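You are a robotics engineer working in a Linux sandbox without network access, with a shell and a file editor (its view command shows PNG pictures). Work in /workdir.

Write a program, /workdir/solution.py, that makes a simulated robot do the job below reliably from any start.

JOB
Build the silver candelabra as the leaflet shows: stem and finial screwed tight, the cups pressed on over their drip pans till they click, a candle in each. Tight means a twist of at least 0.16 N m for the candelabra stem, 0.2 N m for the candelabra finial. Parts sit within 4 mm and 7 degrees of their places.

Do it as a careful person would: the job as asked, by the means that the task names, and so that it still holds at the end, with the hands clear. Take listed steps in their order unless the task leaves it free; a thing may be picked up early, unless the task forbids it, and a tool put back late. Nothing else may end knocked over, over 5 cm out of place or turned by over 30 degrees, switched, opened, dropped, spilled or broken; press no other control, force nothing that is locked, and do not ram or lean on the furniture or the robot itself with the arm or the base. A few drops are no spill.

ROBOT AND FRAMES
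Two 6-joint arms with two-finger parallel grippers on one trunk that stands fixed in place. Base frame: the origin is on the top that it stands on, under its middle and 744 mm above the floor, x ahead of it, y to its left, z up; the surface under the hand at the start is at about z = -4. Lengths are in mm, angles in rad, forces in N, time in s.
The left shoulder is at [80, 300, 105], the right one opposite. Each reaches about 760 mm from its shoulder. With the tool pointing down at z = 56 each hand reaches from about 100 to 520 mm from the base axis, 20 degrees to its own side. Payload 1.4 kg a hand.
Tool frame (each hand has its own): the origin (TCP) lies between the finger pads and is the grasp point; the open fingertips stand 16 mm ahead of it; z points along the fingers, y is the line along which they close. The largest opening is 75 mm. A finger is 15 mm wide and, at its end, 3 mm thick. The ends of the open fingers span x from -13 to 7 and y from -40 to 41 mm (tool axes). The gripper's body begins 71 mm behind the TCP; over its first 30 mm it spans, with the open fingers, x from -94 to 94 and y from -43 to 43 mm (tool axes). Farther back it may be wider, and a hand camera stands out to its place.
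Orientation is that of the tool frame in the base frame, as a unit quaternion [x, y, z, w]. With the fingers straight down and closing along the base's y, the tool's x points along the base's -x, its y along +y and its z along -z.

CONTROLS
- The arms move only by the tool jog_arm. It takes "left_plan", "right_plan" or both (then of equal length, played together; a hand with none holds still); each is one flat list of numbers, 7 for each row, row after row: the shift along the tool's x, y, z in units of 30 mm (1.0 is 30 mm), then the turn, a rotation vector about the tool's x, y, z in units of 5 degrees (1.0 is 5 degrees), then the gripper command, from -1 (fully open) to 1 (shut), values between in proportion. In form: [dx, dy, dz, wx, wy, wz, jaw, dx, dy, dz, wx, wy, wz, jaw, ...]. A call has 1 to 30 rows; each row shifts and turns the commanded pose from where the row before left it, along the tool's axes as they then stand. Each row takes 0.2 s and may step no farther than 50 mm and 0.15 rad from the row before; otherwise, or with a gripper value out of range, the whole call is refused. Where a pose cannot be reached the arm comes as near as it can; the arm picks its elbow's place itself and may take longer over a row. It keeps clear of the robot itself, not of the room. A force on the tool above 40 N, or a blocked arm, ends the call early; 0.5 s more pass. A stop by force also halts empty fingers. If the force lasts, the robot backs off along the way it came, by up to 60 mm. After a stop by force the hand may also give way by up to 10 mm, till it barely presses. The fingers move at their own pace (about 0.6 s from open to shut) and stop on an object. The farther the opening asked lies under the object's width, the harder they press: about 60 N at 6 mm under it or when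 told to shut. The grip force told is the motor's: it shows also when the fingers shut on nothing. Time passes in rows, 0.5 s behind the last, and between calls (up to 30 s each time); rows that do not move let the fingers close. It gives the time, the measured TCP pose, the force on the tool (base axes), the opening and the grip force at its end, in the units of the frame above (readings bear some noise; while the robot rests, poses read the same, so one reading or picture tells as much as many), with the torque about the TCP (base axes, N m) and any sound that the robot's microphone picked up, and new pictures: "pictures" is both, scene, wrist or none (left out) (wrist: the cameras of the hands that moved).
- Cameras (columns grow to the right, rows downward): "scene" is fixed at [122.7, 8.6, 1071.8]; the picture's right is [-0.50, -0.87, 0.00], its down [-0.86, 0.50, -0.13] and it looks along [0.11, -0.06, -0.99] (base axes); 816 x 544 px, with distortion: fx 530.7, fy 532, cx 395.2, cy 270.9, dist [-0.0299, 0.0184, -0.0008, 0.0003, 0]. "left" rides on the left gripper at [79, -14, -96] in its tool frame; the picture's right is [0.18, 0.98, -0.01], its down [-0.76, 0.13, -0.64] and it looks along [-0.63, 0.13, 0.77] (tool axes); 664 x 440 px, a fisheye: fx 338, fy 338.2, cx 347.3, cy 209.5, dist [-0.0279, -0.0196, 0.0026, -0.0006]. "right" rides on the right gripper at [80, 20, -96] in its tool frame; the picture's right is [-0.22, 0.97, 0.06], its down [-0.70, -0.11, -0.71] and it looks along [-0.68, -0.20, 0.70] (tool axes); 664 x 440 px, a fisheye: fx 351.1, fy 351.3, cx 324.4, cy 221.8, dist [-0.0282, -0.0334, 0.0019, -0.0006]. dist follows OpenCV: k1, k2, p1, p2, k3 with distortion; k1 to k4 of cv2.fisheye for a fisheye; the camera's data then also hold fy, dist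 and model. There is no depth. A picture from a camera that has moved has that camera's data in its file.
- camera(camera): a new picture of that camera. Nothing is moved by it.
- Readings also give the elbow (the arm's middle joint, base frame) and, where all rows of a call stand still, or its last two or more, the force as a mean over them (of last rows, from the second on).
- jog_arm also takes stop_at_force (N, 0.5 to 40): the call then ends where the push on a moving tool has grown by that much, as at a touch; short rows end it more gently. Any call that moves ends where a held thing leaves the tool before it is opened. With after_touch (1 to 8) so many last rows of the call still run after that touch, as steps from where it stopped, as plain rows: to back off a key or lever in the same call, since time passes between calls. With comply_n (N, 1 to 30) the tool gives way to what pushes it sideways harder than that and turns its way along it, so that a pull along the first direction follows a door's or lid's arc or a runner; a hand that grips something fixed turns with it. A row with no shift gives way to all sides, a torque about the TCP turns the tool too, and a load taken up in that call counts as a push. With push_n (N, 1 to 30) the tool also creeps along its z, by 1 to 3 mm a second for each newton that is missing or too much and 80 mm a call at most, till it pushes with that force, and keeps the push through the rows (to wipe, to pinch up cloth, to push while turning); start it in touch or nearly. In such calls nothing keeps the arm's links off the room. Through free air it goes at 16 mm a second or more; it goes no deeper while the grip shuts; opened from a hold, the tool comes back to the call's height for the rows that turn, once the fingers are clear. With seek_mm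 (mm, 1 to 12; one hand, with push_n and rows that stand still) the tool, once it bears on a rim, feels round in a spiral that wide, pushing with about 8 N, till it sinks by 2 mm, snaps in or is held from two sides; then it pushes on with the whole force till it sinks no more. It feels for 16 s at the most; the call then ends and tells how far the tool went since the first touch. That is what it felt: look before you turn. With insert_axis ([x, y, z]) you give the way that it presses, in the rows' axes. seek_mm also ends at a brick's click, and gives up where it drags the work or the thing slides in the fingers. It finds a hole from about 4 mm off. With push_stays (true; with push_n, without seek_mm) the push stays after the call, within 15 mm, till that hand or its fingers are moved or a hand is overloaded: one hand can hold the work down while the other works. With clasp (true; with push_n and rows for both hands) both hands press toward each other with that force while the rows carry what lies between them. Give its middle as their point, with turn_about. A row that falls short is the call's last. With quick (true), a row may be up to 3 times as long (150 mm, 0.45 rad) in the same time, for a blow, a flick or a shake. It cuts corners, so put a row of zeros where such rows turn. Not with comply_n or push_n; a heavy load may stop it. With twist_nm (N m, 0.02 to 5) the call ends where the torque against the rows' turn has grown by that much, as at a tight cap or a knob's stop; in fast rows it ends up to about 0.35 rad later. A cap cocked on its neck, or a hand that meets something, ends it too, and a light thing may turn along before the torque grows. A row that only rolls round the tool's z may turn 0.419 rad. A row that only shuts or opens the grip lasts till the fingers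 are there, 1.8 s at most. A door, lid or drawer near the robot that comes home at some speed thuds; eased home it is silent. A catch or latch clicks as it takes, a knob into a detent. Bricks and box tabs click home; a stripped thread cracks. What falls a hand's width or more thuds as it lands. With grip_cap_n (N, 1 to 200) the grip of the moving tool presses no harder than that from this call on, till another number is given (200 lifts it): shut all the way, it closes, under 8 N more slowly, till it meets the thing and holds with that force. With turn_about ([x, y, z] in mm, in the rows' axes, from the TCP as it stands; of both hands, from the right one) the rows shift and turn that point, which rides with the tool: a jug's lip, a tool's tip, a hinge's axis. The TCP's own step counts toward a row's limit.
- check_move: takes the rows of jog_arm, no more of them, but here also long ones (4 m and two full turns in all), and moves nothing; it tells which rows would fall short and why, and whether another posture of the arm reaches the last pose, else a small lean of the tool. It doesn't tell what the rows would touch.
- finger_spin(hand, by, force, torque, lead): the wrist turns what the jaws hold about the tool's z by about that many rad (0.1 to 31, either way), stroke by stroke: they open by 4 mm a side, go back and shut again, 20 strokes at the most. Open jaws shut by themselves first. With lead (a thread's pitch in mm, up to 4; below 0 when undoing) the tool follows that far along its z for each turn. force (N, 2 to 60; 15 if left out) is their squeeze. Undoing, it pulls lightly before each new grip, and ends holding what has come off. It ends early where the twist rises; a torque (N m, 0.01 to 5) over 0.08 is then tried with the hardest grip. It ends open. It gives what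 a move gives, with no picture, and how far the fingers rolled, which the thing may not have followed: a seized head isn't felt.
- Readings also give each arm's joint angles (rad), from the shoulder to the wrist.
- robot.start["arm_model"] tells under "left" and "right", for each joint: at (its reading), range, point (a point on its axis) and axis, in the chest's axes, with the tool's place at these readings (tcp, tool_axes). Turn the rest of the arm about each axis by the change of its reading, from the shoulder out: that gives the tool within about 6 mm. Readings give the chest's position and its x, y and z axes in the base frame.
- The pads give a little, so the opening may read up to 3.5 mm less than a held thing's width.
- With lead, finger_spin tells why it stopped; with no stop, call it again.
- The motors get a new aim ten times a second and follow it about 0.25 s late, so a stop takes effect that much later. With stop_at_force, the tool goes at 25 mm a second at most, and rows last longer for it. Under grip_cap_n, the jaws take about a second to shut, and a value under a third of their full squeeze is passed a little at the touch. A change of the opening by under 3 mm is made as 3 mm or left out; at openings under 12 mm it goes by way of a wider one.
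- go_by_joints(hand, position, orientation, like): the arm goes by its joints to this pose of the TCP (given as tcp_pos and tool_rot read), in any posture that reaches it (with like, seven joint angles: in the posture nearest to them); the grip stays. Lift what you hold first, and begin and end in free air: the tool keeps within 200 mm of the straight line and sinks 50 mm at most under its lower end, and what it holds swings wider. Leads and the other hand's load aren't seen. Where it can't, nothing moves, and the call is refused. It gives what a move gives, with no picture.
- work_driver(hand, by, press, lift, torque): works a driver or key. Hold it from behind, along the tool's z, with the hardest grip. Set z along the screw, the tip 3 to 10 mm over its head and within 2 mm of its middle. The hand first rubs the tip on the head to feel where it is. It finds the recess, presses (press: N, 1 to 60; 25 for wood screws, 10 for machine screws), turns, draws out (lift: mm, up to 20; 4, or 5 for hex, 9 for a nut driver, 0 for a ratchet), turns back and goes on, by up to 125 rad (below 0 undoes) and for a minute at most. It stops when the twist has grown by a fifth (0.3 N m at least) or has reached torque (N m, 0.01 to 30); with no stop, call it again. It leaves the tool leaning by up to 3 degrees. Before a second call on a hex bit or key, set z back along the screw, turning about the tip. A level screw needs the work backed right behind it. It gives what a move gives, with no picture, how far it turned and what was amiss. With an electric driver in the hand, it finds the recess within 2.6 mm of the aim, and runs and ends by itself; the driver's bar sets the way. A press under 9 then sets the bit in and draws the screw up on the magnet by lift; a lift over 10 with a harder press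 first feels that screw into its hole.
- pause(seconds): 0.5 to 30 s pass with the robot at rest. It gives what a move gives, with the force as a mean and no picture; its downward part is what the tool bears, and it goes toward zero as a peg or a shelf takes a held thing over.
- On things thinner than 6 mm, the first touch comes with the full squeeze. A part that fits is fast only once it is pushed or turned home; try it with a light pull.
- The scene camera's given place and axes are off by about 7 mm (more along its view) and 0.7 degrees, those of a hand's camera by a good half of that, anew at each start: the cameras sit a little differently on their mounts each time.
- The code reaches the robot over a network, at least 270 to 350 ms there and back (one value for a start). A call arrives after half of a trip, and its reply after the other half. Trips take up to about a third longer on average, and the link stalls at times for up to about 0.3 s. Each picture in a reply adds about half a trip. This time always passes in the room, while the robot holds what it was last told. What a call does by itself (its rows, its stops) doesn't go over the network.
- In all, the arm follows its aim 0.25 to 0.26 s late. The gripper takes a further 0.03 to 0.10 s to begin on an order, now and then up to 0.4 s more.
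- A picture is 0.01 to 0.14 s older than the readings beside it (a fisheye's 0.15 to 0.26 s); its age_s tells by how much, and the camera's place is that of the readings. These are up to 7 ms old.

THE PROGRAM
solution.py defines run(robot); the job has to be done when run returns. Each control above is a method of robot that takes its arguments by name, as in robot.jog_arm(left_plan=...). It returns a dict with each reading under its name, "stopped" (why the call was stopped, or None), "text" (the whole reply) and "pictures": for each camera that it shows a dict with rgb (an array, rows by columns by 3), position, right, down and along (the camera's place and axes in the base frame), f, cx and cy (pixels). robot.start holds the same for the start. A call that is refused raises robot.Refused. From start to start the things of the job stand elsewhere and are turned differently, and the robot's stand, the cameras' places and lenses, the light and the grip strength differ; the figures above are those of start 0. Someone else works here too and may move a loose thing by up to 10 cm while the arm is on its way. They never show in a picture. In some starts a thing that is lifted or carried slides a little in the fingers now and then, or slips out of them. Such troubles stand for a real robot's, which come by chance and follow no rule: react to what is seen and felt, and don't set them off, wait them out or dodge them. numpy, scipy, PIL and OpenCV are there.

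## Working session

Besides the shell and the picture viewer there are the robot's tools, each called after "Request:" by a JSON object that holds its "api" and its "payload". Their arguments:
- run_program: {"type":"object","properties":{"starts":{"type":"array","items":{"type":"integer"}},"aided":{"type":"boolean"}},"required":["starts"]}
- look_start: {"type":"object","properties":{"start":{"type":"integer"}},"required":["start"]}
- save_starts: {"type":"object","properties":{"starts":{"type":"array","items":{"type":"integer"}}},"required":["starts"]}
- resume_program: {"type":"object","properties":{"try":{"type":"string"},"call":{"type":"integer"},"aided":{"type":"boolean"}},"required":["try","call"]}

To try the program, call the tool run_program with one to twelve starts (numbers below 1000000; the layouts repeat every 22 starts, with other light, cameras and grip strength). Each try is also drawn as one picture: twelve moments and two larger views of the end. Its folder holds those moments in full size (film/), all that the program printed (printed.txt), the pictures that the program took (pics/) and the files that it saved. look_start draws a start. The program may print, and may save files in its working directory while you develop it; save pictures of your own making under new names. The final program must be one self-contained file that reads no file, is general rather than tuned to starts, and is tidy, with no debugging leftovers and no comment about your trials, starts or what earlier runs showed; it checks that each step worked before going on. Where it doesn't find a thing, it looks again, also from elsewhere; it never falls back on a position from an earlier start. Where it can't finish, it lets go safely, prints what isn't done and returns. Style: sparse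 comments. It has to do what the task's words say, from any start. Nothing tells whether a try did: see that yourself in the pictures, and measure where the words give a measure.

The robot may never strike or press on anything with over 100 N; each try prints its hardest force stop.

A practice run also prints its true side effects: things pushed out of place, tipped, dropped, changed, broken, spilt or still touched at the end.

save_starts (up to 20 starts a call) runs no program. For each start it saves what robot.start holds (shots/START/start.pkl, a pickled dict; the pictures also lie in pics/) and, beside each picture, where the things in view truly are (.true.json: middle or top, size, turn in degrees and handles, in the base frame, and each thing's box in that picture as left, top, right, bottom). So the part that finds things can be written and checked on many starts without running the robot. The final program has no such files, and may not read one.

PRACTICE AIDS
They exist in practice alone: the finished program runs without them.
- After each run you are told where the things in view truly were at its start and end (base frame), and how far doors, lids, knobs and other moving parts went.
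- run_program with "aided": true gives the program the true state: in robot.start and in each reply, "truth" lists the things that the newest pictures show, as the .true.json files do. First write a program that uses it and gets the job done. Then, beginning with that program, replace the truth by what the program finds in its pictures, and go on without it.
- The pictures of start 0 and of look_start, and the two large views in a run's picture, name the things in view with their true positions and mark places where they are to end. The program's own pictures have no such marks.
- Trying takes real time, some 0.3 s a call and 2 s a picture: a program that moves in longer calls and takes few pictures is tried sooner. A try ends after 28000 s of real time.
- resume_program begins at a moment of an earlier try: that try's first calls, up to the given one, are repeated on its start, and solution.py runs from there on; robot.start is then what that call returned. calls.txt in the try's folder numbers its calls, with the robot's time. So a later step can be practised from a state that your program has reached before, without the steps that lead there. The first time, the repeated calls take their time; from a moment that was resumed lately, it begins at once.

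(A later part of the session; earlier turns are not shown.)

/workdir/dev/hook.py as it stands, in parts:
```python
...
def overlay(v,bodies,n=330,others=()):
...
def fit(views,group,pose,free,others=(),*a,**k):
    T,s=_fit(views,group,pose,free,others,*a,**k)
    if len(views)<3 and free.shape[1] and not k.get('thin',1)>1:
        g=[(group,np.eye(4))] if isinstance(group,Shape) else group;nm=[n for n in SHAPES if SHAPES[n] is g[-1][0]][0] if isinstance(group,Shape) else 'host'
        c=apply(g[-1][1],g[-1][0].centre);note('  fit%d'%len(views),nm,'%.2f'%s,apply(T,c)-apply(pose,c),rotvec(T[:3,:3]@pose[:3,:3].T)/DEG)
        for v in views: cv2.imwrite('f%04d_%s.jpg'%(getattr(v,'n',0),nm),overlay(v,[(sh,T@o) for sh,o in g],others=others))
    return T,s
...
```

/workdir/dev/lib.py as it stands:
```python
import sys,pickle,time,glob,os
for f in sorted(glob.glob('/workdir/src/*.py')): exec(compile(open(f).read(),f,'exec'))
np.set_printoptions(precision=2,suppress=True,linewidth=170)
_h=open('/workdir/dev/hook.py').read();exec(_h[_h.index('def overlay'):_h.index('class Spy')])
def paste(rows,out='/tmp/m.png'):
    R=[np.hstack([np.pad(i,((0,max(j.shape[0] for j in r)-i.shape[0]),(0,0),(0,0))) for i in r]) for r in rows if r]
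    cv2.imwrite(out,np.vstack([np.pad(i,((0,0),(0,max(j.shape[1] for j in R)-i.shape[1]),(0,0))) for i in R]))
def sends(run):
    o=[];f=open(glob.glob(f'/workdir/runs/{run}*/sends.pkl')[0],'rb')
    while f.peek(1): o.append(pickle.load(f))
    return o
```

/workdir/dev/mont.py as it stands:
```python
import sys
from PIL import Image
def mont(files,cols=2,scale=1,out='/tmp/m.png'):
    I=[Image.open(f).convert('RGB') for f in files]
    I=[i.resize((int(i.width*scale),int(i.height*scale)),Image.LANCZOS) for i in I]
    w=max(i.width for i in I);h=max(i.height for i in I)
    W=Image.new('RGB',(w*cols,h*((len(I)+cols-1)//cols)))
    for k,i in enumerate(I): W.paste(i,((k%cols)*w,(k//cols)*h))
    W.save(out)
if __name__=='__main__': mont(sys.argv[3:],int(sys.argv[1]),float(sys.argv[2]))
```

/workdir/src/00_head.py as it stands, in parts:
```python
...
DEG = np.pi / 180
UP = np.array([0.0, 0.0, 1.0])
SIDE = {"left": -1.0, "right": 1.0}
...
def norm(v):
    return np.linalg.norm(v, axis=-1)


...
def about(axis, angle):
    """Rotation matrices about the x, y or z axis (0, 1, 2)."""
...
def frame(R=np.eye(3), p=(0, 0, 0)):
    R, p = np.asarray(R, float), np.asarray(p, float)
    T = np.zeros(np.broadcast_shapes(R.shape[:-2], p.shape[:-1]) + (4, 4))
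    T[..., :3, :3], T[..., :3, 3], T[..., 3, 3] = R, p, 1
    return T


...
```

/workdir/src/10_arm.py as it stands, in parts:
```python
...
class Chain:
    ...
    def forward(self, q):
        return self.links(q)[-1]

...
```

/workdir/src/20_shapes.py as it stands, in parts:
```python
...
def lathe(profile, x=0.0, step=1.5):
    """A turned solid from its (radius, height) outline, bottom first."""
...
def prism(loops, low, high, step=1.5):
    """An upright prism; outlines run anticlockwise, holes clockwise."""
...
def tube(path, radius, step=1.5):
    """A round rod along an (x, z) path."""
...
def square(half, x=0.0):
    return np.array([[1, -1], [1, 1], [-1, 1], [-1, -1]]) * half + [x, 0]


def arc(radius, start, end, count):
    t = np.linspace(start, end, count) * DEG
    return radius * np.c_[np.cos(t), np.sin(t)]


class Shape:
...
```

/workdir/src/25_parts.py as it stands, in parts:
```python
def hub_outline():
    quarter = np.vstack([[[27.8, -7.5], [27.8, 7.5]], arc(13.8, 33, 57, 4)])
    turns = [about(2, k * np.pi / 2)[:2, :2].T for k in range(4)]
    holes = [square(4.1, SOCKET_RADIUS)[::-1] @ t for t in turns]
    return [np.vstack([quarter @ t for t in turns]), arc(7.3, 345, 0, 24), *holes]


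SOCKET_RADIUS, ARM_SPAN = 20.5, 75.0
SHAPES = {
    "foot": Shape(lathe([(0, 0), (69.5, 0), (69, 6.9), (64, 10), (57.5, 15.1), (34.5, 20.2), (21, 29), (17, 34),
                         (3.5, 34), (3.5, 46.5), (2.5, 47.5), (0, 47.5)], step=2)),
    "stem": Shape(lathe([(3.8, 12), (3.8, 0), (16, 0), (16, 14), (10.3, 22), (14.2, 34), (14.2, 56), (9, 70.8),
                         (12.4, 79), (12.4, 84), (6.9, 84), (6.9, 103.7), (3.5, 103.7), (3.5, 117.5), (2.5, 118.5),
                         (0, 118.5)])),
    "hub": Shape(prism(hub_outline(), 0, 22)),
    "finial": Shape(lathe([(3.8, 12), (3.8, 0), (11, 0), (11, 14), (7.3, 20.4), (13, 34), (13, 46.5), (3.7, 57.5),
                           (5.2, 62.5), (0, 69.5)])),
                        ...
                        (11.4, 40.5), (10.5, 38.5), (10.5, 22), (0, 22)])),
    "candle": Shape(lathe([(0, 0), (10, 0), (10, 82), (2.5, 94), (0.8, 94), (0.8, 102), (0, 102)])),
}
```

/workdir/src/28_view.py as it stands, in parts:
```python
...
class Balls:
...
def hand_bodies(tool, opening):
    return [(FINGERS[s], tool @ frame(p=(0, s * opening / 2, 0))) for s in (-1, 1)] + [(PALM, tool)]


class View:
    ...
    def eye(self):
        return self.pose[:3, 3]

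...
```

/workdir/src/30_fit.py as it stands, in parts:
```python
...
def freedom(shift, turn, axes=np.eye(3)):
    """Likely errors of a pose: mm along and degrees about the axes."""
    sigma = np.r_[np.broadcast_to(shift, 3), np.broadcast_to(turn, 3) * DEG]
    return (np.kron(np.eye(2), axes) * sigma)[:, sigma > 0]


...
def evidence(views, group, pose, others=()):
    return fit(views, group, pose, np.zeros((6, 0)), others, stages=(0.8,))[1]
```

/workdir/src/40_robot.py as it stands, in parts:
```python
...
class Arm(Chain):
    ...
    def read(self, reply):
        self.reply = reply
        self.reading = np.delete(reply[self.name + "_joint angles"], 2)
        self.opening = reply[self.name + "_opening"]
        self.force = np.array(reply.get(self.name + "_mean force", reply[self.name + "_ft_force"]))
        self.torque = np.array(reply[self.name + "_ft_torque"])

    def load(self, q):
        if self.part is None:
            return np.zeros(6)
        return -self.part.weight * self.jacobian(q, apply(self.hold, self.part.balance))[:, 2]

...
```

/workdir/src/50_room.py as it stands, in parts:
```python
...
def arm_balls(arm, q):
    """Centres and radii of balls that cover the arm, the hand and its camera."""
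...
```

Request:
{"api": "resume_program", "payload": {"try": "020_start0", "call": 257, "aided": true}}

```text
start 0: the program ran to its end; ended at 886 s after 119 calls; force stops 0; side effects: candelabra cup is still touched; picture: runs/021_start0/film.png
truly, at the start (base frame, mm): candelabra foot middle [420.0, -33.0, 19.0], turned -105.0 degrees; candelabra hub middle [129.0, -17.0, 7.0], turned -159.0 degrees; candelabra arm middle [308.0, 127.0, 9.0], turned 5.0 degrees; drip pan middle [222.0, -205.0, 17.0], turned 53.0 degrees; red candle middle [224.0, -328.0, 51.0], turned 178.0 degrees; candelabra arm middle [220.0, 199.0, 11.0], turned -106.0 degrees; drip pan middle [302.0, -203.0, 17.0], turned 6.0 degrees; red candle middle [307.0, -355.0, 51.0], turned -177.0 degrees; candelabra arm middle [297.0, 265.0, 15.0], turned -109.0 degrees; drip pan middle [382.0, -200.0, 17.0], turned -7.0 degrees; red candle middle [387.0, -352.0, 51.0], turned 108.0 degrees; candelabra arm middle [617.0, 263.0, 5.0], turned -153.0 degrees; drip pan middle [462.0, -197.0, 17.0], turned 87.0 degrees; red candle middle [467.0, -349.0, 51.0], turned -44.0 degrees; candelabra stem middle [441.0, 84.0, 11.0], turned -153.0 degrees; candelabra finial middle [156.0, 282.0, 9.0], turned 59.0 degrees
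truly, at the end (base frame, mm): candelabra foot middle [420.0, -18.0, 19.0], turned -105.0 degrees; candelabra hub middle [420.0, -18.0, 126.0], turned 79.0 degrees; candelabra arm middle [432.0, 42.0, 145.0], turned 79.0 degrees; drip pan middle [222.0, -205.0, 17.0], turned 53.0 degrees; candelabra arm middle [217.0, 199.0, 9.0], turned -108.0 degrees; drip pan middle [439.0, 78.0, 162.0], turned 39.0 degrees; red candle middle [307.0, -355.0, 51.0], turned -177.0 degrees; candelabra arm middle [299.0, 266.0, 16.0], turned -111.0 degrees; drip pan middle [382.0, -200.0, 17.0], turned -7.0 degrees; red candle middle [387.0, -352.0, 51.0], turned 108.0 degrees; candelabra arm middle [617.0, 263.0, 5.0], turned -153.0 degrees; drip pan middle [462.0, -197.0, 17.0], turned 87.0 degrees; red candle middle [467.0, -349.0, 51.0], turned -44.0 degrees; candelabra stem middle [420.0, -18.0, 89.0], turned 65.0 degrees; candelabra finial middle [420.0, -18.0, 171.0], turned 137.0 degrees; candle cup middle [183.0, -120.0, 9.0], turned -32.0 degrees
```

```bash
cd /workdir && grep -v "fit[12] host" runs/021_start0/log.txt | cut -c1-110 | head -70; python3 dev/mont.py 7 0.7 $(ls runs/021_start0/f0*.jpg | head -21)
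```

```text
257 t0 arm left pick 0.1 both 0.2 141 [ 0.1  0.6 -0.8  1.  -0.2  0. ]
257 t0 arm right pick 0.1 both 0.8 158 [ 0.4 -0.6  0.7  0.9  0.1 -0.4]
260 t660   fit1 arm 0.28 [-1.9 -0.6  0.7] [-0.6  0.6 -0.3]
265 t669   fit1 arm 0.26 [1.1 1.  1.4] [ 2.5 -2.5 -1.1]
265 t669 l picked [298.1 120.9  58.2] lag [ 0.1 -1.  -1.6  1.  -0.3 -0.4] F [-0.1  0.2 -2.4] [ 0 -2 -1] o 7.8
269 t680 helper eye [-143.3 -111.4   89. ] own [-90.9  99.2 -25.5]
270 t682   fit1 arm 0.30 [ 0.4 -0.1  1.1] [-0.1 -1.9 -1.2]
271 t683   fit2 arm 0.30 [-0.4  0.4 -0.1] [ 0.1 -1.8 -1.3]
273 t688   fit1 arm 0.28 [-0.5 -0.1 -0.6] [0.8 0.8 0.1]
274 t689   fit2 arm 0.31 [ 0.  -0.  -0.1] [0.1 0.1 0.4]
275 t692    start [-1.5  2.1 21. ] tilt [5.4 4.1 0.1] F [ 0.1  0.9 -1.6]
276 t695    slid [ 0.1 -1.5 15.5] tilt [ 5.3  4.8 -0.6] F [-4.9  2.   1.5]
277 t697    upright [ 1.  -1.3  7. ] tilt [ 0.9 -0.2 -0.3] F [ 1.8 -0.4  1.1]
278 t699    sink 0 [-0.3 -0.9  1.4] tilt [-0.2  0.3 -0.1] F [-1.1  0.2  2.8]
279 t701    sink 0 [ 0.4 -2.   1.4] tilt [-0.4 -0.1  0. ] F [-0.9  0.3  2.8]
280 t702   fit1 arm 0.25 [ 0.2  0.4 -0.7] [ 1.8  0.7 -0.2]
281 t704   fit2 arm 0.29 [ 0.8 -0.1  0.4] [-0.   0.1  0.5]
281 t704    seen [ 2.1 -1.5  0.1] tilt [ 0.5 -1.6  0.7] F [-0.9  0.6  2.8]
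286 t711   fit2 arm 0.30 [ 0.8  1.9 -2. ] [0.8 1.9 0.2]
286 t711    T candelabra hub [420.0, -18.0, 126.0] 79.0 0
286 t711    T candelabra arm [432.0, 42.0, 148.0] 79.0 3
286 t711 pan left pick 0.0 both 0.3 8 [-0.5  0.7 -0.5  0.3 -0.4 -0.9]
286 t711 pan right pick 0.0 both 0.5 10 [-0.5 -0.6 -0.6  0.4  0.5 -0.8]
291 t723   fit1 pan 0.41 [-0.8 -2.1  2.6] [-1.   0.3 -0.6]
296 t733   fit1 pan 0.34 [-1.   5.5  3.1] [ 1.5  0.7 -0.5]
296 t733 l picked [ 304.1 -200.    64.6] lag [ 0.5 -0.4 -1.1  0.6  0.5  0.6] F [-0.8  1.8 -1.5] [-4 -1 -4] o 5
300 t744 helper eye [ -60.7 -215.8   86.4] own [-76.2  95.4  73. ]
301 t746   fit1 pan 0.34 [ 0.3 -0.2 -0.3] [ 0.1  0.4 -0.4]
302 t747   fit2 pan 0.31 [ 3.5 -4.9 -2.3] [-0.9 -1.1  1.1]
304 t751   fit1 pan 0.27 [-0.2  0.3  0.1] [-0.1  0.3 -0.1]
305 t752   fit2 pan 0.28 [-0.3 -2.5 -0.4] [ 1.8 -0.6  0.3]
308 t757    start [-3.   0.8 19.4] tilt [-1.1 -6.6  0.2] F [-1.7  1.2 -2.2]
309 t761    slid [-0.6  1.2  8.8] tilt [-0.9 -6.1 -0.8] F [-4.1  0.  -2.6]
310 t763    upright [-0.3  1.9 -0.8] tilt [ 0.7 -1.  -0.2] F [ 4.4 -1.9  2.9]
311 t765    sink 0 [-0.3  1.7 -3.3] tilt [-0.1 -0.3 -0.2] F [ 2.9 -1.7  4.9]
312 t766    sink 0 [-0.5  0.9 -3.2] tilt [-0.5 -0.2 -0.2] F [ 3.3 -0.5  5.9]
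313 t768   fit1 pan 0.33 [ 0.3  2.1 -0.1] [-3.5 -0.5  0.4]
314 t769   fit2 pan 0.31 [-0.4  0.8  0.3] [ 0.1  0.1 -0.9]
314 t769    seen [-1.5 -0.5 -1.6] tilt [-1.9  2.8 -0.2] F [ 3.  -1.4  4.2]
319 t777   fit2 pan 0.35 [-0.1 -1.5 -1.3] [-3.3 -2.6  0. ]
319 t777    T candelabra hub [420.0, -18.0, 126.0] 79.0 0
319 t777    T candelabra arm [431.0, 42.0, 146.0] 79.0 2
319 t777    T drip pan [438.0, 78.0, 164.0] 40.0 2
319 t777 cup left pick 0.0 both 1.8 16 [-0.1  0.1 -1.   0.5 -0.8 -0.2]
319 t777 cup right pick 0.0 both 0.9 8 [-0.2 -0.5 -0.8  0.2  0.8 -0.6]
324 t791   fit1 cup 0.41 [0.  1.  1.7] [-0.   0.   0.8]
329 t800   fit1 cup 0.26 [-0.8  1.7  3.3] [4.  3.2 0.8]
329 t800 r picked [231.1 -61.   61.2] lag [ 0.3 -0.6 -1.5  0.8  0.4 -0.8] F [ 0.3 -0.6 -2.4] [ 4  1 -3] o 26.6
333 t810 !! refused go_by_joints it found no way there; nothing moved
334 t812 helper eye [-107.4   79.5   48.5] own [ -43.4 -122.7   33.3]
335 t813   fit1 cup 0.29 [-0.6 -1.  -0. ] [ 1.7  1.5 -0.7]
336 t814   fit2 cup 0.26 [ 2.8 -0.   3.5] [ 2.7 -4.3 -0.5]
340 t822   fit1 cup 0.20 [-0.3 -0.9  0.1] [-0.9  0.5  0. ]
341 t823   fit2 cup 0.39 [ 1.4 -1.6  1.8] [0.1 0.8 1.2]
346 t831    start [ 2.  -7.6 23.8] tilt [ 4.  -4.2  0.2] F [4.9 0.2 5.1]
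347 t834    slid [ 1.  -6.2 21.6] tilt [ 3.7 -4.8 -2. ] F [ 3.8 -1.8  6.1]
348 t836    upright [ 1.6 -7.2 22.1] tilt [-0.8 -0.3 -0.4] F [-3.3 -2.8  1.8]
353 t844   fit1 cup 0.17 [-0.  -0.3  2.9] [ 0.8 -0.6 -0. ]
354 t845   fit2 cup 0.18 [-1.8  3.3  1.3] [1.4 1.6 0.2]
356 t849    start [-2.5  1.4 16.7] tilt [-4.1 -6.6 -0.2] F [0.9 0.3 0.6]
357 t852    slid [-0.4 -0.7 13.1] tilt [-3.4 -5.3 -0.1] F [-5.1 -5.1  2.3]
358 t854    upright [-0.1 -0.3 14.9] tilt [-0.3 -0.8 -0.1] F [-4.8 -2.8  2. ]
363 t862   fit1 cup 0.11 [-0.6  0.8 -0. ] [ 0.2  0.5 -0.5]
364 t863   fit2 cup 0.21 [-0.5 -5.4 -5.4] [3.9 5.  0.7]
369 t872    start [ 2.5  4.5 15.7] tilt [-5.2  3.   0. ] F [-0.1  0.5  0.9]
370 t875    slid [-2.2  2.3  8.7] tilt [-4.3  3.7  1.3] F [-5.1 -0.3 -1.4]
371 t877    upright [-1.5  1.1  4.4] tilt [-0.2 -0.5  0.3] F [3.2 2.4 1. ]
372 t879    sink 0 [-1.1  1.4  1.4] tilt [-0.2  0.1 -0. ] F [-0.1  0.6  4.1]
373 t881    sink 0 [-0.1 -0.6 -2.2] tilt [ 0.3 -0.6  0. ] F [ 0.8 -1.   5.9]
374 t883    sink 0 [ 0.7  0.1 -2. ] tilt [-0.3 -0.1 -0.3] F [-1.1 -2.1  7.5]
```

View /tmp/m.png

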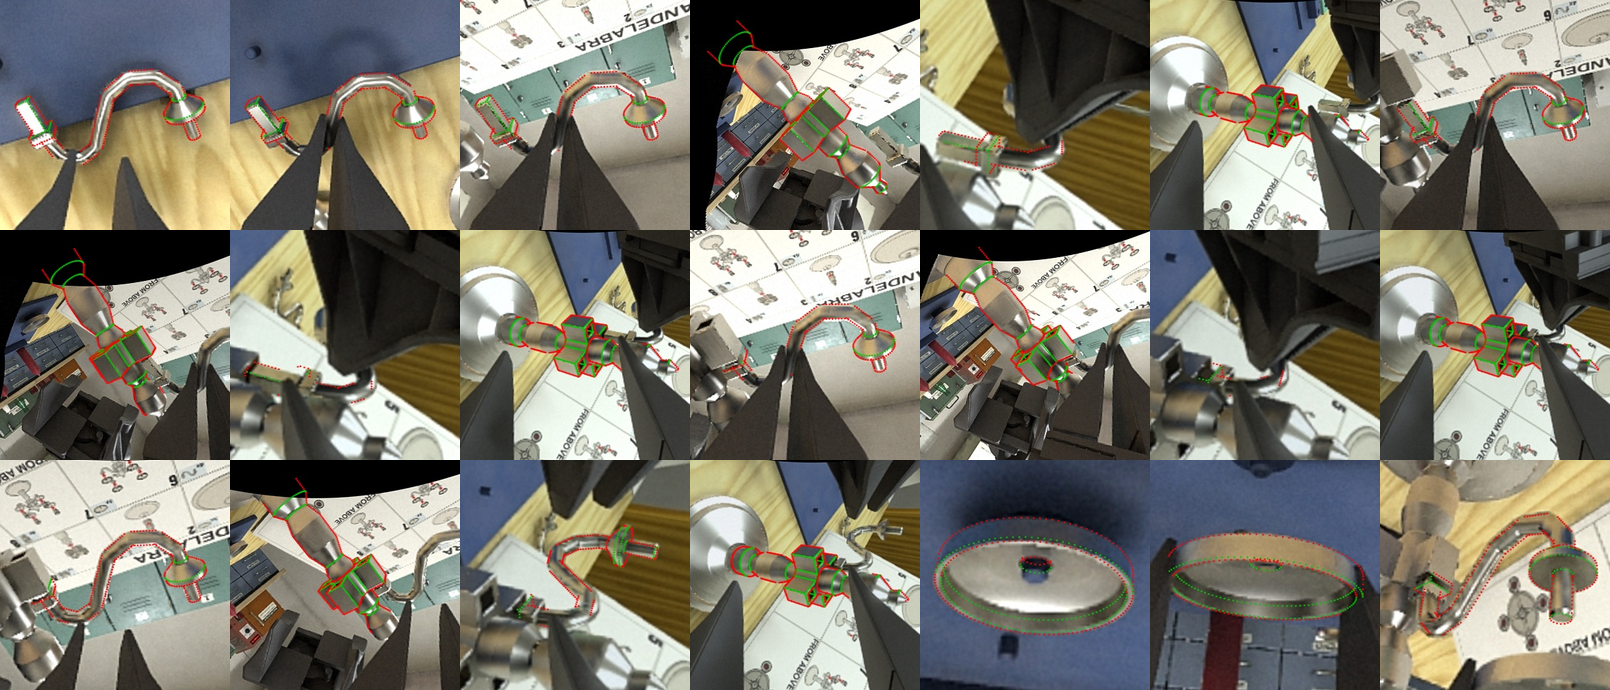

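```bash
cd /workdir/runs/021_start0 && python3 ../../dev/mont.py 6 0.8 f0301_pan.jpg f0302_pan.jpg f0302_host.jpg f0318_pan.jpg f0319_pan.jpg f0324_cup.jpg f0329_cup.jpg f0335_cup.jpg f0335_host.jpg f0336_cup.jpg f0336_host.jpg f0341_cup.jpg f0353_cup.jpg f0354_cup.jpg f0354_host.jpg f0364_cup.jpg f0375_cup.jpg f0376_cup.jpg
```

```text
(no output)
```

View /tmp/m.png

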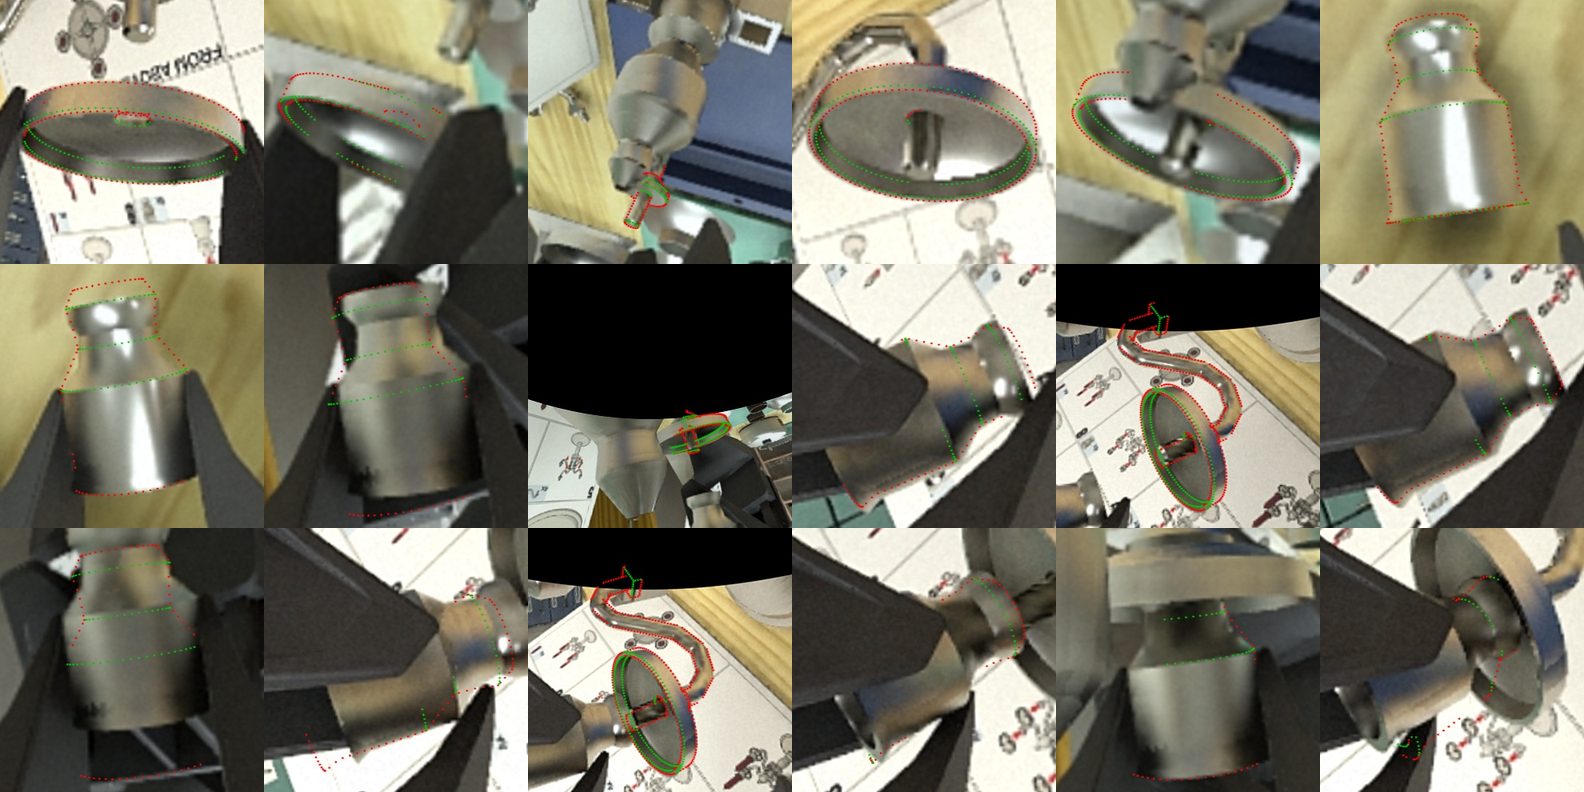

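```bash
cd /workdir && export OMP_NUM_THREADS=1
cat >> dev/lib.py <<'EOF'
def loadview(path):
    d=pickle.load(open(path,'rb'));p=dict(d['pic']);p['rgb']=cv2.imdecode(p['rgb'],1)[...,::-1];v=View(p);v.d=d
    if d.get('tool') is not None:
        v.pose=d['tool']@d['mount'];v.clutter=hand_bodies(d['tool'],d['opening'])
        if 'q2' in d:
            o=Chain([h for h in SIDE if h!=d['arm']][0]);v.clutter+=hand_bodies(o.forward(d['q2']),d['o2'])+[(Balls(*arm_balls(o,d['q2'])),np.eye(4))]
    return v
def V(run,n): return loadview(glob.glob('/workdir/runs/%03d*/v%04d.pkl'%(run,n))[0])
EOF
cat > dev/shapefit.py <<'EOF'
exec(open('/workdir/dev/lib.py').read())
kind=sys.argv[1]
def arm(p):
    path=[(0,4),(p[0],p[1]),(p[2],p[3]),(p[4],p[5]),(p[6],11.8),(p[7],p[8]),(p[9],p[10]),(p[11],p[12]),(p[13],p[14]),(p[13],20)]
    return Shape(prism([square(p[15])],p[16],1),prism([square(p[17])],0,p[18]),tube(path,p[19]),lathe([(0,p[20]),(p[19],p[20]),(11,p[21]),(11,p[22]),(p[23],p[22]),(p[23],p[16]+60-p[24]),(p[23]-p[25],p[16]+60),(0,p[16]+60)],p[13]))
D={'cup':([8,9.7,3,8.2,6.5,8.2,10,17.5,35,14.2],lambda p:Shape(lathe([(0,0),(p[0],0),(p[1],p[2]),(p[3],p[4]),(p[5],p[6]),(13.5,p[7]),(13.5,p[8]),(p[9],38),(11.4,38),(10.5,36),(10.5,20),(0,20)])),[(21,n) for n in (324,329,335,336,341,354,364,375)]),
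 'pan':([4.2,10,5.5,24.4,7,10,2.7,11],lambda p:Shape(lathe([(p[0],p[6]),(p[0],0),(p[1],0),(26,p[2]),(26,p[7]),(p[3],p[7]),(p[3],p[4]),(p[5],p[6]),(p[0],p[6]),(p[0],p[6]-.1)])),[(20,292),(20,298),(20,301),(21,291),(21,301),(21,318),(21,319),(21,336),(21,354)]),
 'arm':([1.4,19,9.8,26.7,22,23.7,31,41.2,-1.6,54.8,-6.1,67.8,-1.1,75,10,3.5,-18.5,6,5,3.8,15.2,22,25,3.3,1,.6],arm,[(20,260),(20,264),(20,267),(21,265),(21,270),(21,273),(21,285),(21,286),(21,301),(21,336)]),
 'finial':([11,14,7.3,20.4,13.2,34,46.5,3.7,57.5,5.2,62.5,68.3],lambda p:Shape(lathe([(3.8,12),(3.8,0),(p[0],0),(p[0],p[1]),(p[2],p[3]),(13.2,p[5]),(p[4],p[6]),(p[7],p[8]),(p[9],p[10]),(0,p[11])])),[(15,126),(16,126),(16,132),(16,134),(18,140),(18,154),(18,236),(20,257),(21,270),(21,285),(21,286),(21,302)]),
 'hub':([7.5,13.8,4.1,20.5,7.3,22],lambda p:Shape(prism([np.vstack([np.vstack([[[28,-p[0]],[28,p[0]]],arc(p[1],np.arcsin(p[0]/p[1])/DEG,90-np.arcsin(p[0]/p[1])/DEG,4)])@about(2,k*np.pi/2)[:2,:2].T for k in range(4)]),arc(p[4],345,0,24)]+[square(p[2],p[3])[::-1]@about(2,k*np.pi/2)[:2,:2].T for k in range(4)],0,p[5])),[(15,92),(15,98),(15,100),(15,123),(16,134),(16,155),(21,271),(21,286)])}
p,make,ids=D[kind];p=np.array(p,float);S=make(p);items=[]
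for r,n in ids:
    v=V(r,n);d=v.d;c=[T for k,T,_ in d['parts'] if k==kind]+([d['tool']@d['hold']] if d['held']==kind else [])
    oth=[(SHAPES[k],T) for k,T,pl in d['parts'] if k!=kind and T[2,3]>25]
    res=[fit([v],S,T@frame(p=z*UP),freedom(2.5,3),oth) for T in c if norm(T[:3,3]-v.eye)<330 for z in (-5,0,5)];T,s=max(res,key=lambda t:t[1]);items.append([v,T,oth]);print('%.2f'%s,end=' ')
def total(p,keep=False,refit=True):
    S=make(p);t=0
    for it in items:
        T,s=fit([it[0]],S,it[1],freedom(1,1.5),it[2],stages=(.8,)) if refit else (it[1],evidence([it[0]],S,it[1],it[2]));t+=s
        if keep: it[1]=T
    return t/len(items)
p0=p.copy()
for step in (.8,.6,.5,.4,.3):
    for j in range(len(p)):
        t=np.array([-1,-.5,0,.5,1])*step;y=np.array([total(p+np.eye(len(p))[j]*x,refit=False) for x in t])-.0003*(p[j]+t-p0[j])**2;a,b,_=np.polyfit(t,y,2)
        p[j]+=np.clip(-b/(2*a),-step,step) if a<0 else t[y.argmax()]
    print('| %.3f'%total(p,True),end='')
print('\n',kind,p.round(1).tolist());S=make(p);cv2.imwrite(f'/tmp/s_{kind}.png',np.hstack([overlay(v,[(S,T)],260,o) for v,T,o in (items[::2]+items[1::2])[:6]]))
EOF
(for k in cup pan hub; do python3 dev/shapefit.py $k; done) > /tmp/a.txt 2>&1 & (for k in arm finial; do python3 dev/shapefit.py $k; done) > /tmp/b.txt 2>&1; wait; cat /tmp/a.txt /tmp/b.txt | cut -c1-220; python3 dev/mont.py 1 1 /tmp/s_cup.png /tmp/s_pan.png /tmp/s_arm.png
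```

```text
0.43 0.31 0.39 0.44 0.52 0.30 0.33 0.57 | 0.443| 0.460| 0.464| 0.474| 0.477
 cup [9.5, 9.1, 3.6, 8.1, 6.6, 8.4, 11.0, 17.2, 35.1, 14.1]
0.43 0.42 0.33 0.43 0.34 0.39 0.40 0.40 0.35 | 0.440| 0.483| 0.490| 0.500| 0.502
 pan [3.3, 10.0, 5.3, 24.7, 5.5, 10.0, 2.5, 11.5]
0.42 0.39 0.40 0.45 0.50 0.51 0.35 0.39 | 0.459| 0.463| 0.463| 0.464| 0.465
 hub [7.4, 14.2, 3.9, 20.6, 6.8, 21.8]
0.31 0.34 0.31 0.30 0.30 0.31 0.35 0.34 0.33 0.41 | 0.355| 0.372| 0.374| 0.377| 0.381
 arm [2.3, 19.3, 10.5, 26.2, 22.7, 24.3, 30.8, 42.0, -1.9, 55.2, -6.1, 67.9, -1.4, 74.8, 9.8, 3.5, -18.7, 4.9, 3.7, 3.7, 15.0, 22.5, 25.3, 3.5, 1.2, 0.5]
0.26 0.26 0.38 0.43 0.44 0.45 0.37 0.40 0.30 0.38 0.29 0.35 | 0.404| 0.413| 0.413| 0.420| 0.421
 finial [11.2, 13.8, 7.4, 20.1, 13.3, 33.1, 46.0, 4.6, 56.2, 5.4, 62.9, 69.0]
```

View /tmp/m.png

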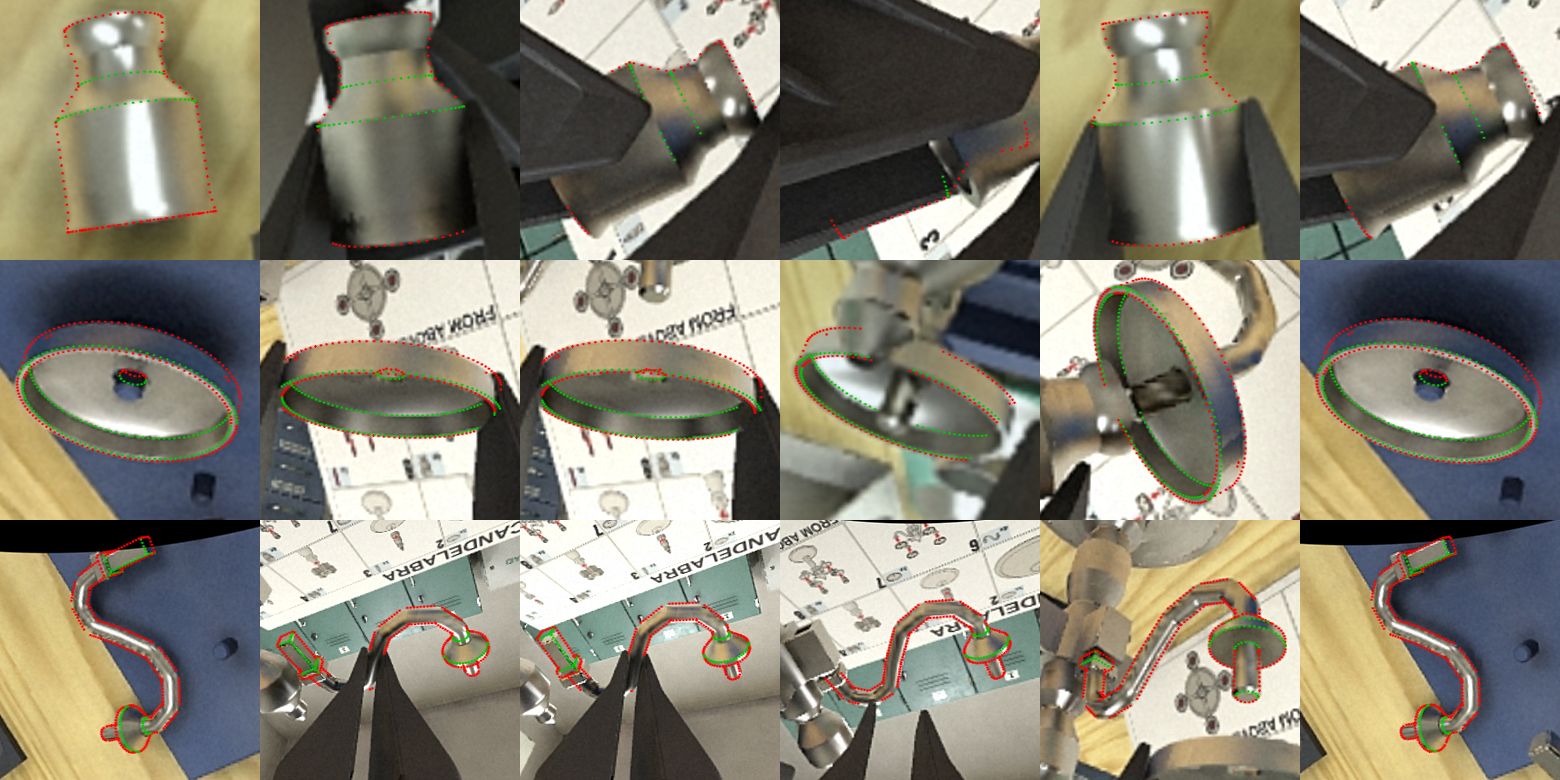

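```bash
cd /workdir && export OMP_NUM_THREADS=1 && python3 - <<'EOF'
p='src/25_parts.py';s=open(p).read()
a=s.index('    "finial"');b=s.index('    "candle"')
s=s[:a]+'''    "finial": Shape(lathe([(3.8, 12), (3.8, 0), (11.1, 0), (11.1, 13.7), (7.3, 20), (13.2, 33), (13.2, 45.7),
                           (4.2, 56.2), (5.3, 62.4), (0, 68.5)])),
    "arm": Shape(prism([square(3.5)], -18.7, 1), prism([square(5.5)], 0, 4),
                 tube([(0, 4), (2.2, 19.3), (10.5, 26.2), (22.7, 24.3), (30.8, 11.8), (42, -1.9), (55.2, -6.1),
                       (67.9, -1.4), (ARM_SPAN, 9.8), (ARM_SPAN, 20)], 3.8),
                 lathe([(0, 15), (3.8, 15), (11, 22.5), (11, 25.3), (3.5, 25.3), (3.5, 40.1), (3, 41.3), (0, 41.3)],
                       ARM_SPAN)),
    "pan": Shape(lathe([(4.2, 2.3), (4.2, 0), (10, 0), (26, 5.3), (26, 11.4), (24.7, 11.4), (24.7, 5.7), (10, 2.3),
                        (4.2, 2.3), (4.2, 2.2)])),
    "cup": Shape(lathe([(0, 0), (9.4, 0), (9.3, 3.6), (8.1, 6.6), (8.4, 11), (13.5, 17.2), (13.5, 35.1), (14.1, 38),
                        (11.4, 38), (10.5, 36), (10.5, 20), (0, 20)])),
'''+s[b:]
s=s.replace("[[27.8, -7.5], [27.8, 7.5]], arc(13.8, 33, 57, 4)","[[28, -7.4], [28, 7.4]], arc(14.2, 31.4, 58.6, 4)").replace("square(4.1, S","square(3.9, S").replace("arc(7.3, 345","arc(7, 345")
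s=s.replace("(12.4, 79), (12.4, 84), (6.9, 84), (6.9, 103.7)","(12.4, 79), (12.4, 85), (6.6, 85), (6.6, 103.7)")
open(p,'w').write(s)
exec(open('dev/lib.py').read())
S=SHAPES['arm'];row=[];row2=[]
for r,n in [(21,265),(21,270),(21,273),(21,271),(21,274),(21,286)]:
    v=V(r,n);d=v.d;c=[T for k,T,_ in d['parts'] if k=='arm']+([d['tool']@d['hold']] if d['held'] else [])
    T,s=max([fit([v],S,T,freedom(3,3)) for T in c if norm(T[:3,3]-v.eye)<330],key=lambda t:t[1])
    small=Shape(prism([square(3.5)], -18.7, 1), prism([square(5.5)], 0, 4),tube([(0,4),(1,12)],3.8));row.append(overlay(v,[(small,T)],260))
    small.rings=small.rings[:0];small.creases=small.creases[:1];row2.append(overlay(v,[(small,T)],260))
paste([row,row2])
EOF
```

```text
(no output)
```

View /tmp/m.png

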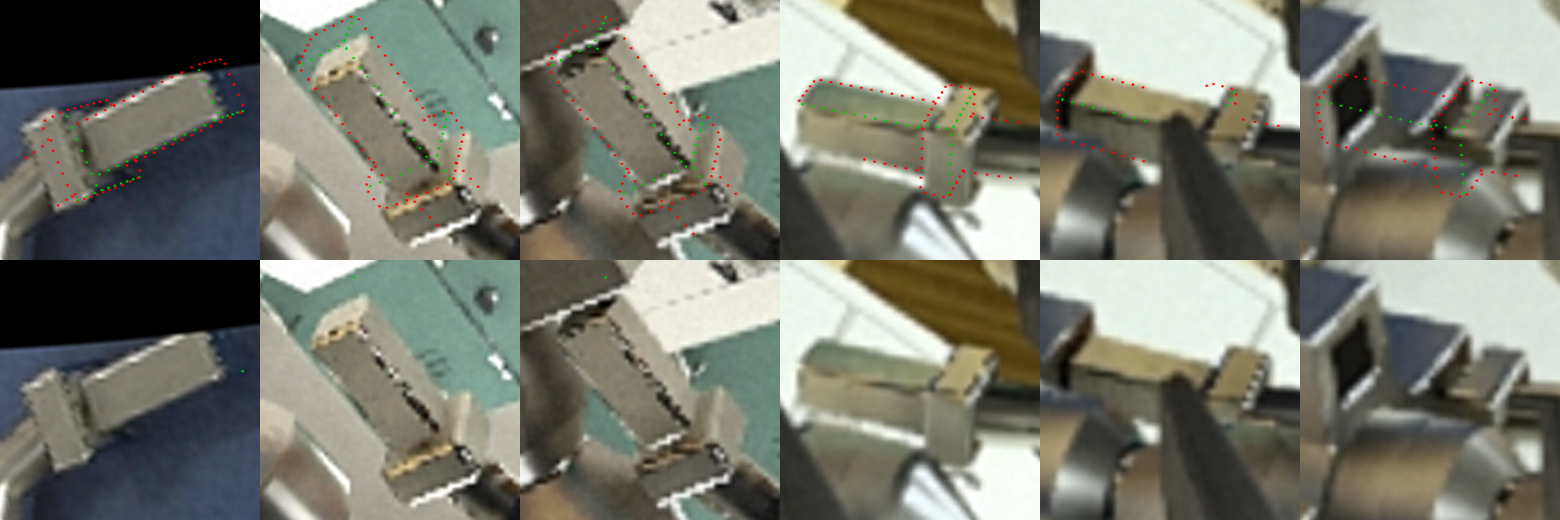

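```bash
cd /workdir && export OMP_NUM_THREADS=1 && cat > dev/armfit.py <<'EOF'
exec(open('/workdir/dev/lib.py').read())
def make(p):
    path=[(p[25],4),(p[0]+p[25],p[1]),(p[2],p[3]),(p[4],p[5]),(p[6],11.8),(p[7],p[8]),(p[9],p[10]),(p[11],p[12]),(p[13],p[14]),(p[13],20)]
    return Shape(prism([square(p[15],p[25])],p[16]+p[26],p[26]+1),prism([square(p[17],p[25])],p[26],p[26]+p[18]),tube(path,p[19]),lathe([(0,p[20]),(p[19],p[20]),(p[27],p[21]),(p[27],p[22]),(p[23],p[22]),(p[23],p[24]-1),(p[23]-.6,p[24]),(0,p[24])],p[13]))
p=np.array([2.3,19.3,10.5,26.2,22.7,24.3,30.8,42,-1.9,55.2,-6.1,67.9,-1.4,74.8,9.8,3.5,-18.7,5.5,5,3.8,15,22.5,25.3,3.5,41.3,0,float(sys.argv[1]),11]);S=make(p);items=[]
for r,n in [(20,260),(20,264),(20,267),(21,265),(21,270),(21,271),(21,273),(21,285),(21,286),(21,301),(21,260),(20,274)]:
    v=V(r,n);d=v.d;c=[T for k,T,_ in d['parts'] if k=='arm']+([d['tool']@d['hold']] if d['held']=='arm' else [])
    oth=[(SHAPES[k],T) for k,T,pl in d['parts'] if k!='arm' and T[2,3]>100 and n>268]
    T,s=max([fit([v],S,T@frame(p=z*UP),freedom(2.5,3),oth) for T in c if norm(T[:3,3]-v.eye)<330 for z in (-3,0,3)],key=lambda t:t[1]);items.append([v,T,oth])
def total(p,keep=False):
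    S=make(p);t=0
    for it in items:
        T,s=fit([it[0]],S,it[1],freedom(2,3),it[2],stages=(1.2,.8) if keep else (.8,));t+=s
        if keep: it[1]=T
    return t/len(items)
for step in (1.4,1.,.7):
    for j in [26,25,24,16,13,17,18,15,27,22,21,20,19,23,*range(13),14]:
        t=np.array([-1,-.4,.4,1])*step;y=np.array([total(p+np.eye(len(p))[j]*x) for x in t]);a,b,_=np.polyfit(t,y,2)
        p[j]+=np.clip(-b/(2*a),-step,step) if a<0 else t[y.argmax()]/2
        if j%4==2: total(p,True)
    print('| %.3f'%total(p,True),end='')
print('\n',p.round(1).tolist());S=make(p);cv2.imwrite(f'/tmp/s_arm{sys.argv[1]}.png',np.hstack([overlay(v,[(S,T)],390,o) for v,T,o in [items[i] for i in (1,4,5,9)]]))
EOF
timeout 570 python3 dev/armfit.py 1.5 > /tmp/a.txt 2>&1 & timeout 570 python3 dev/armfit.py 3 > /tmp/b.txt 2>&1; wait; cat /tmp/a.txt /tmp/b.txt | cut -c1-220; python3 dev/mont.py 1 1 /tmp/s_arm3.png
```

```text
| 0.377| 0.379| 0.382
 [2.9, 19.0, 10.7, 24.9, 21.6, 22.9, 30.1, 41.8, -2.2, 55.4, -6.1, 67.9, -1.1, 74.4, 8.3, 3.4, -19.4, 5.5, 6.3, 3.4, 15.3, 22.8, 25.9, 3.7, 41.6, -0.1, 2.7, 10.7]
| 0.374| 0.375| 0.382
 [3.0, 19.2, 11.0, 25.5, 21.8, 23.4, 30.4, 41.7, -2.1, 55.2, -6.1, 67.6, -1.4, 74.3, 8.2, 3.5, -19.4, 5.7, 6.0, 3.4, 15.2, 22.7, 25.8, 3.6, 41.6, -0.2, 2.9, 10.7]
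```

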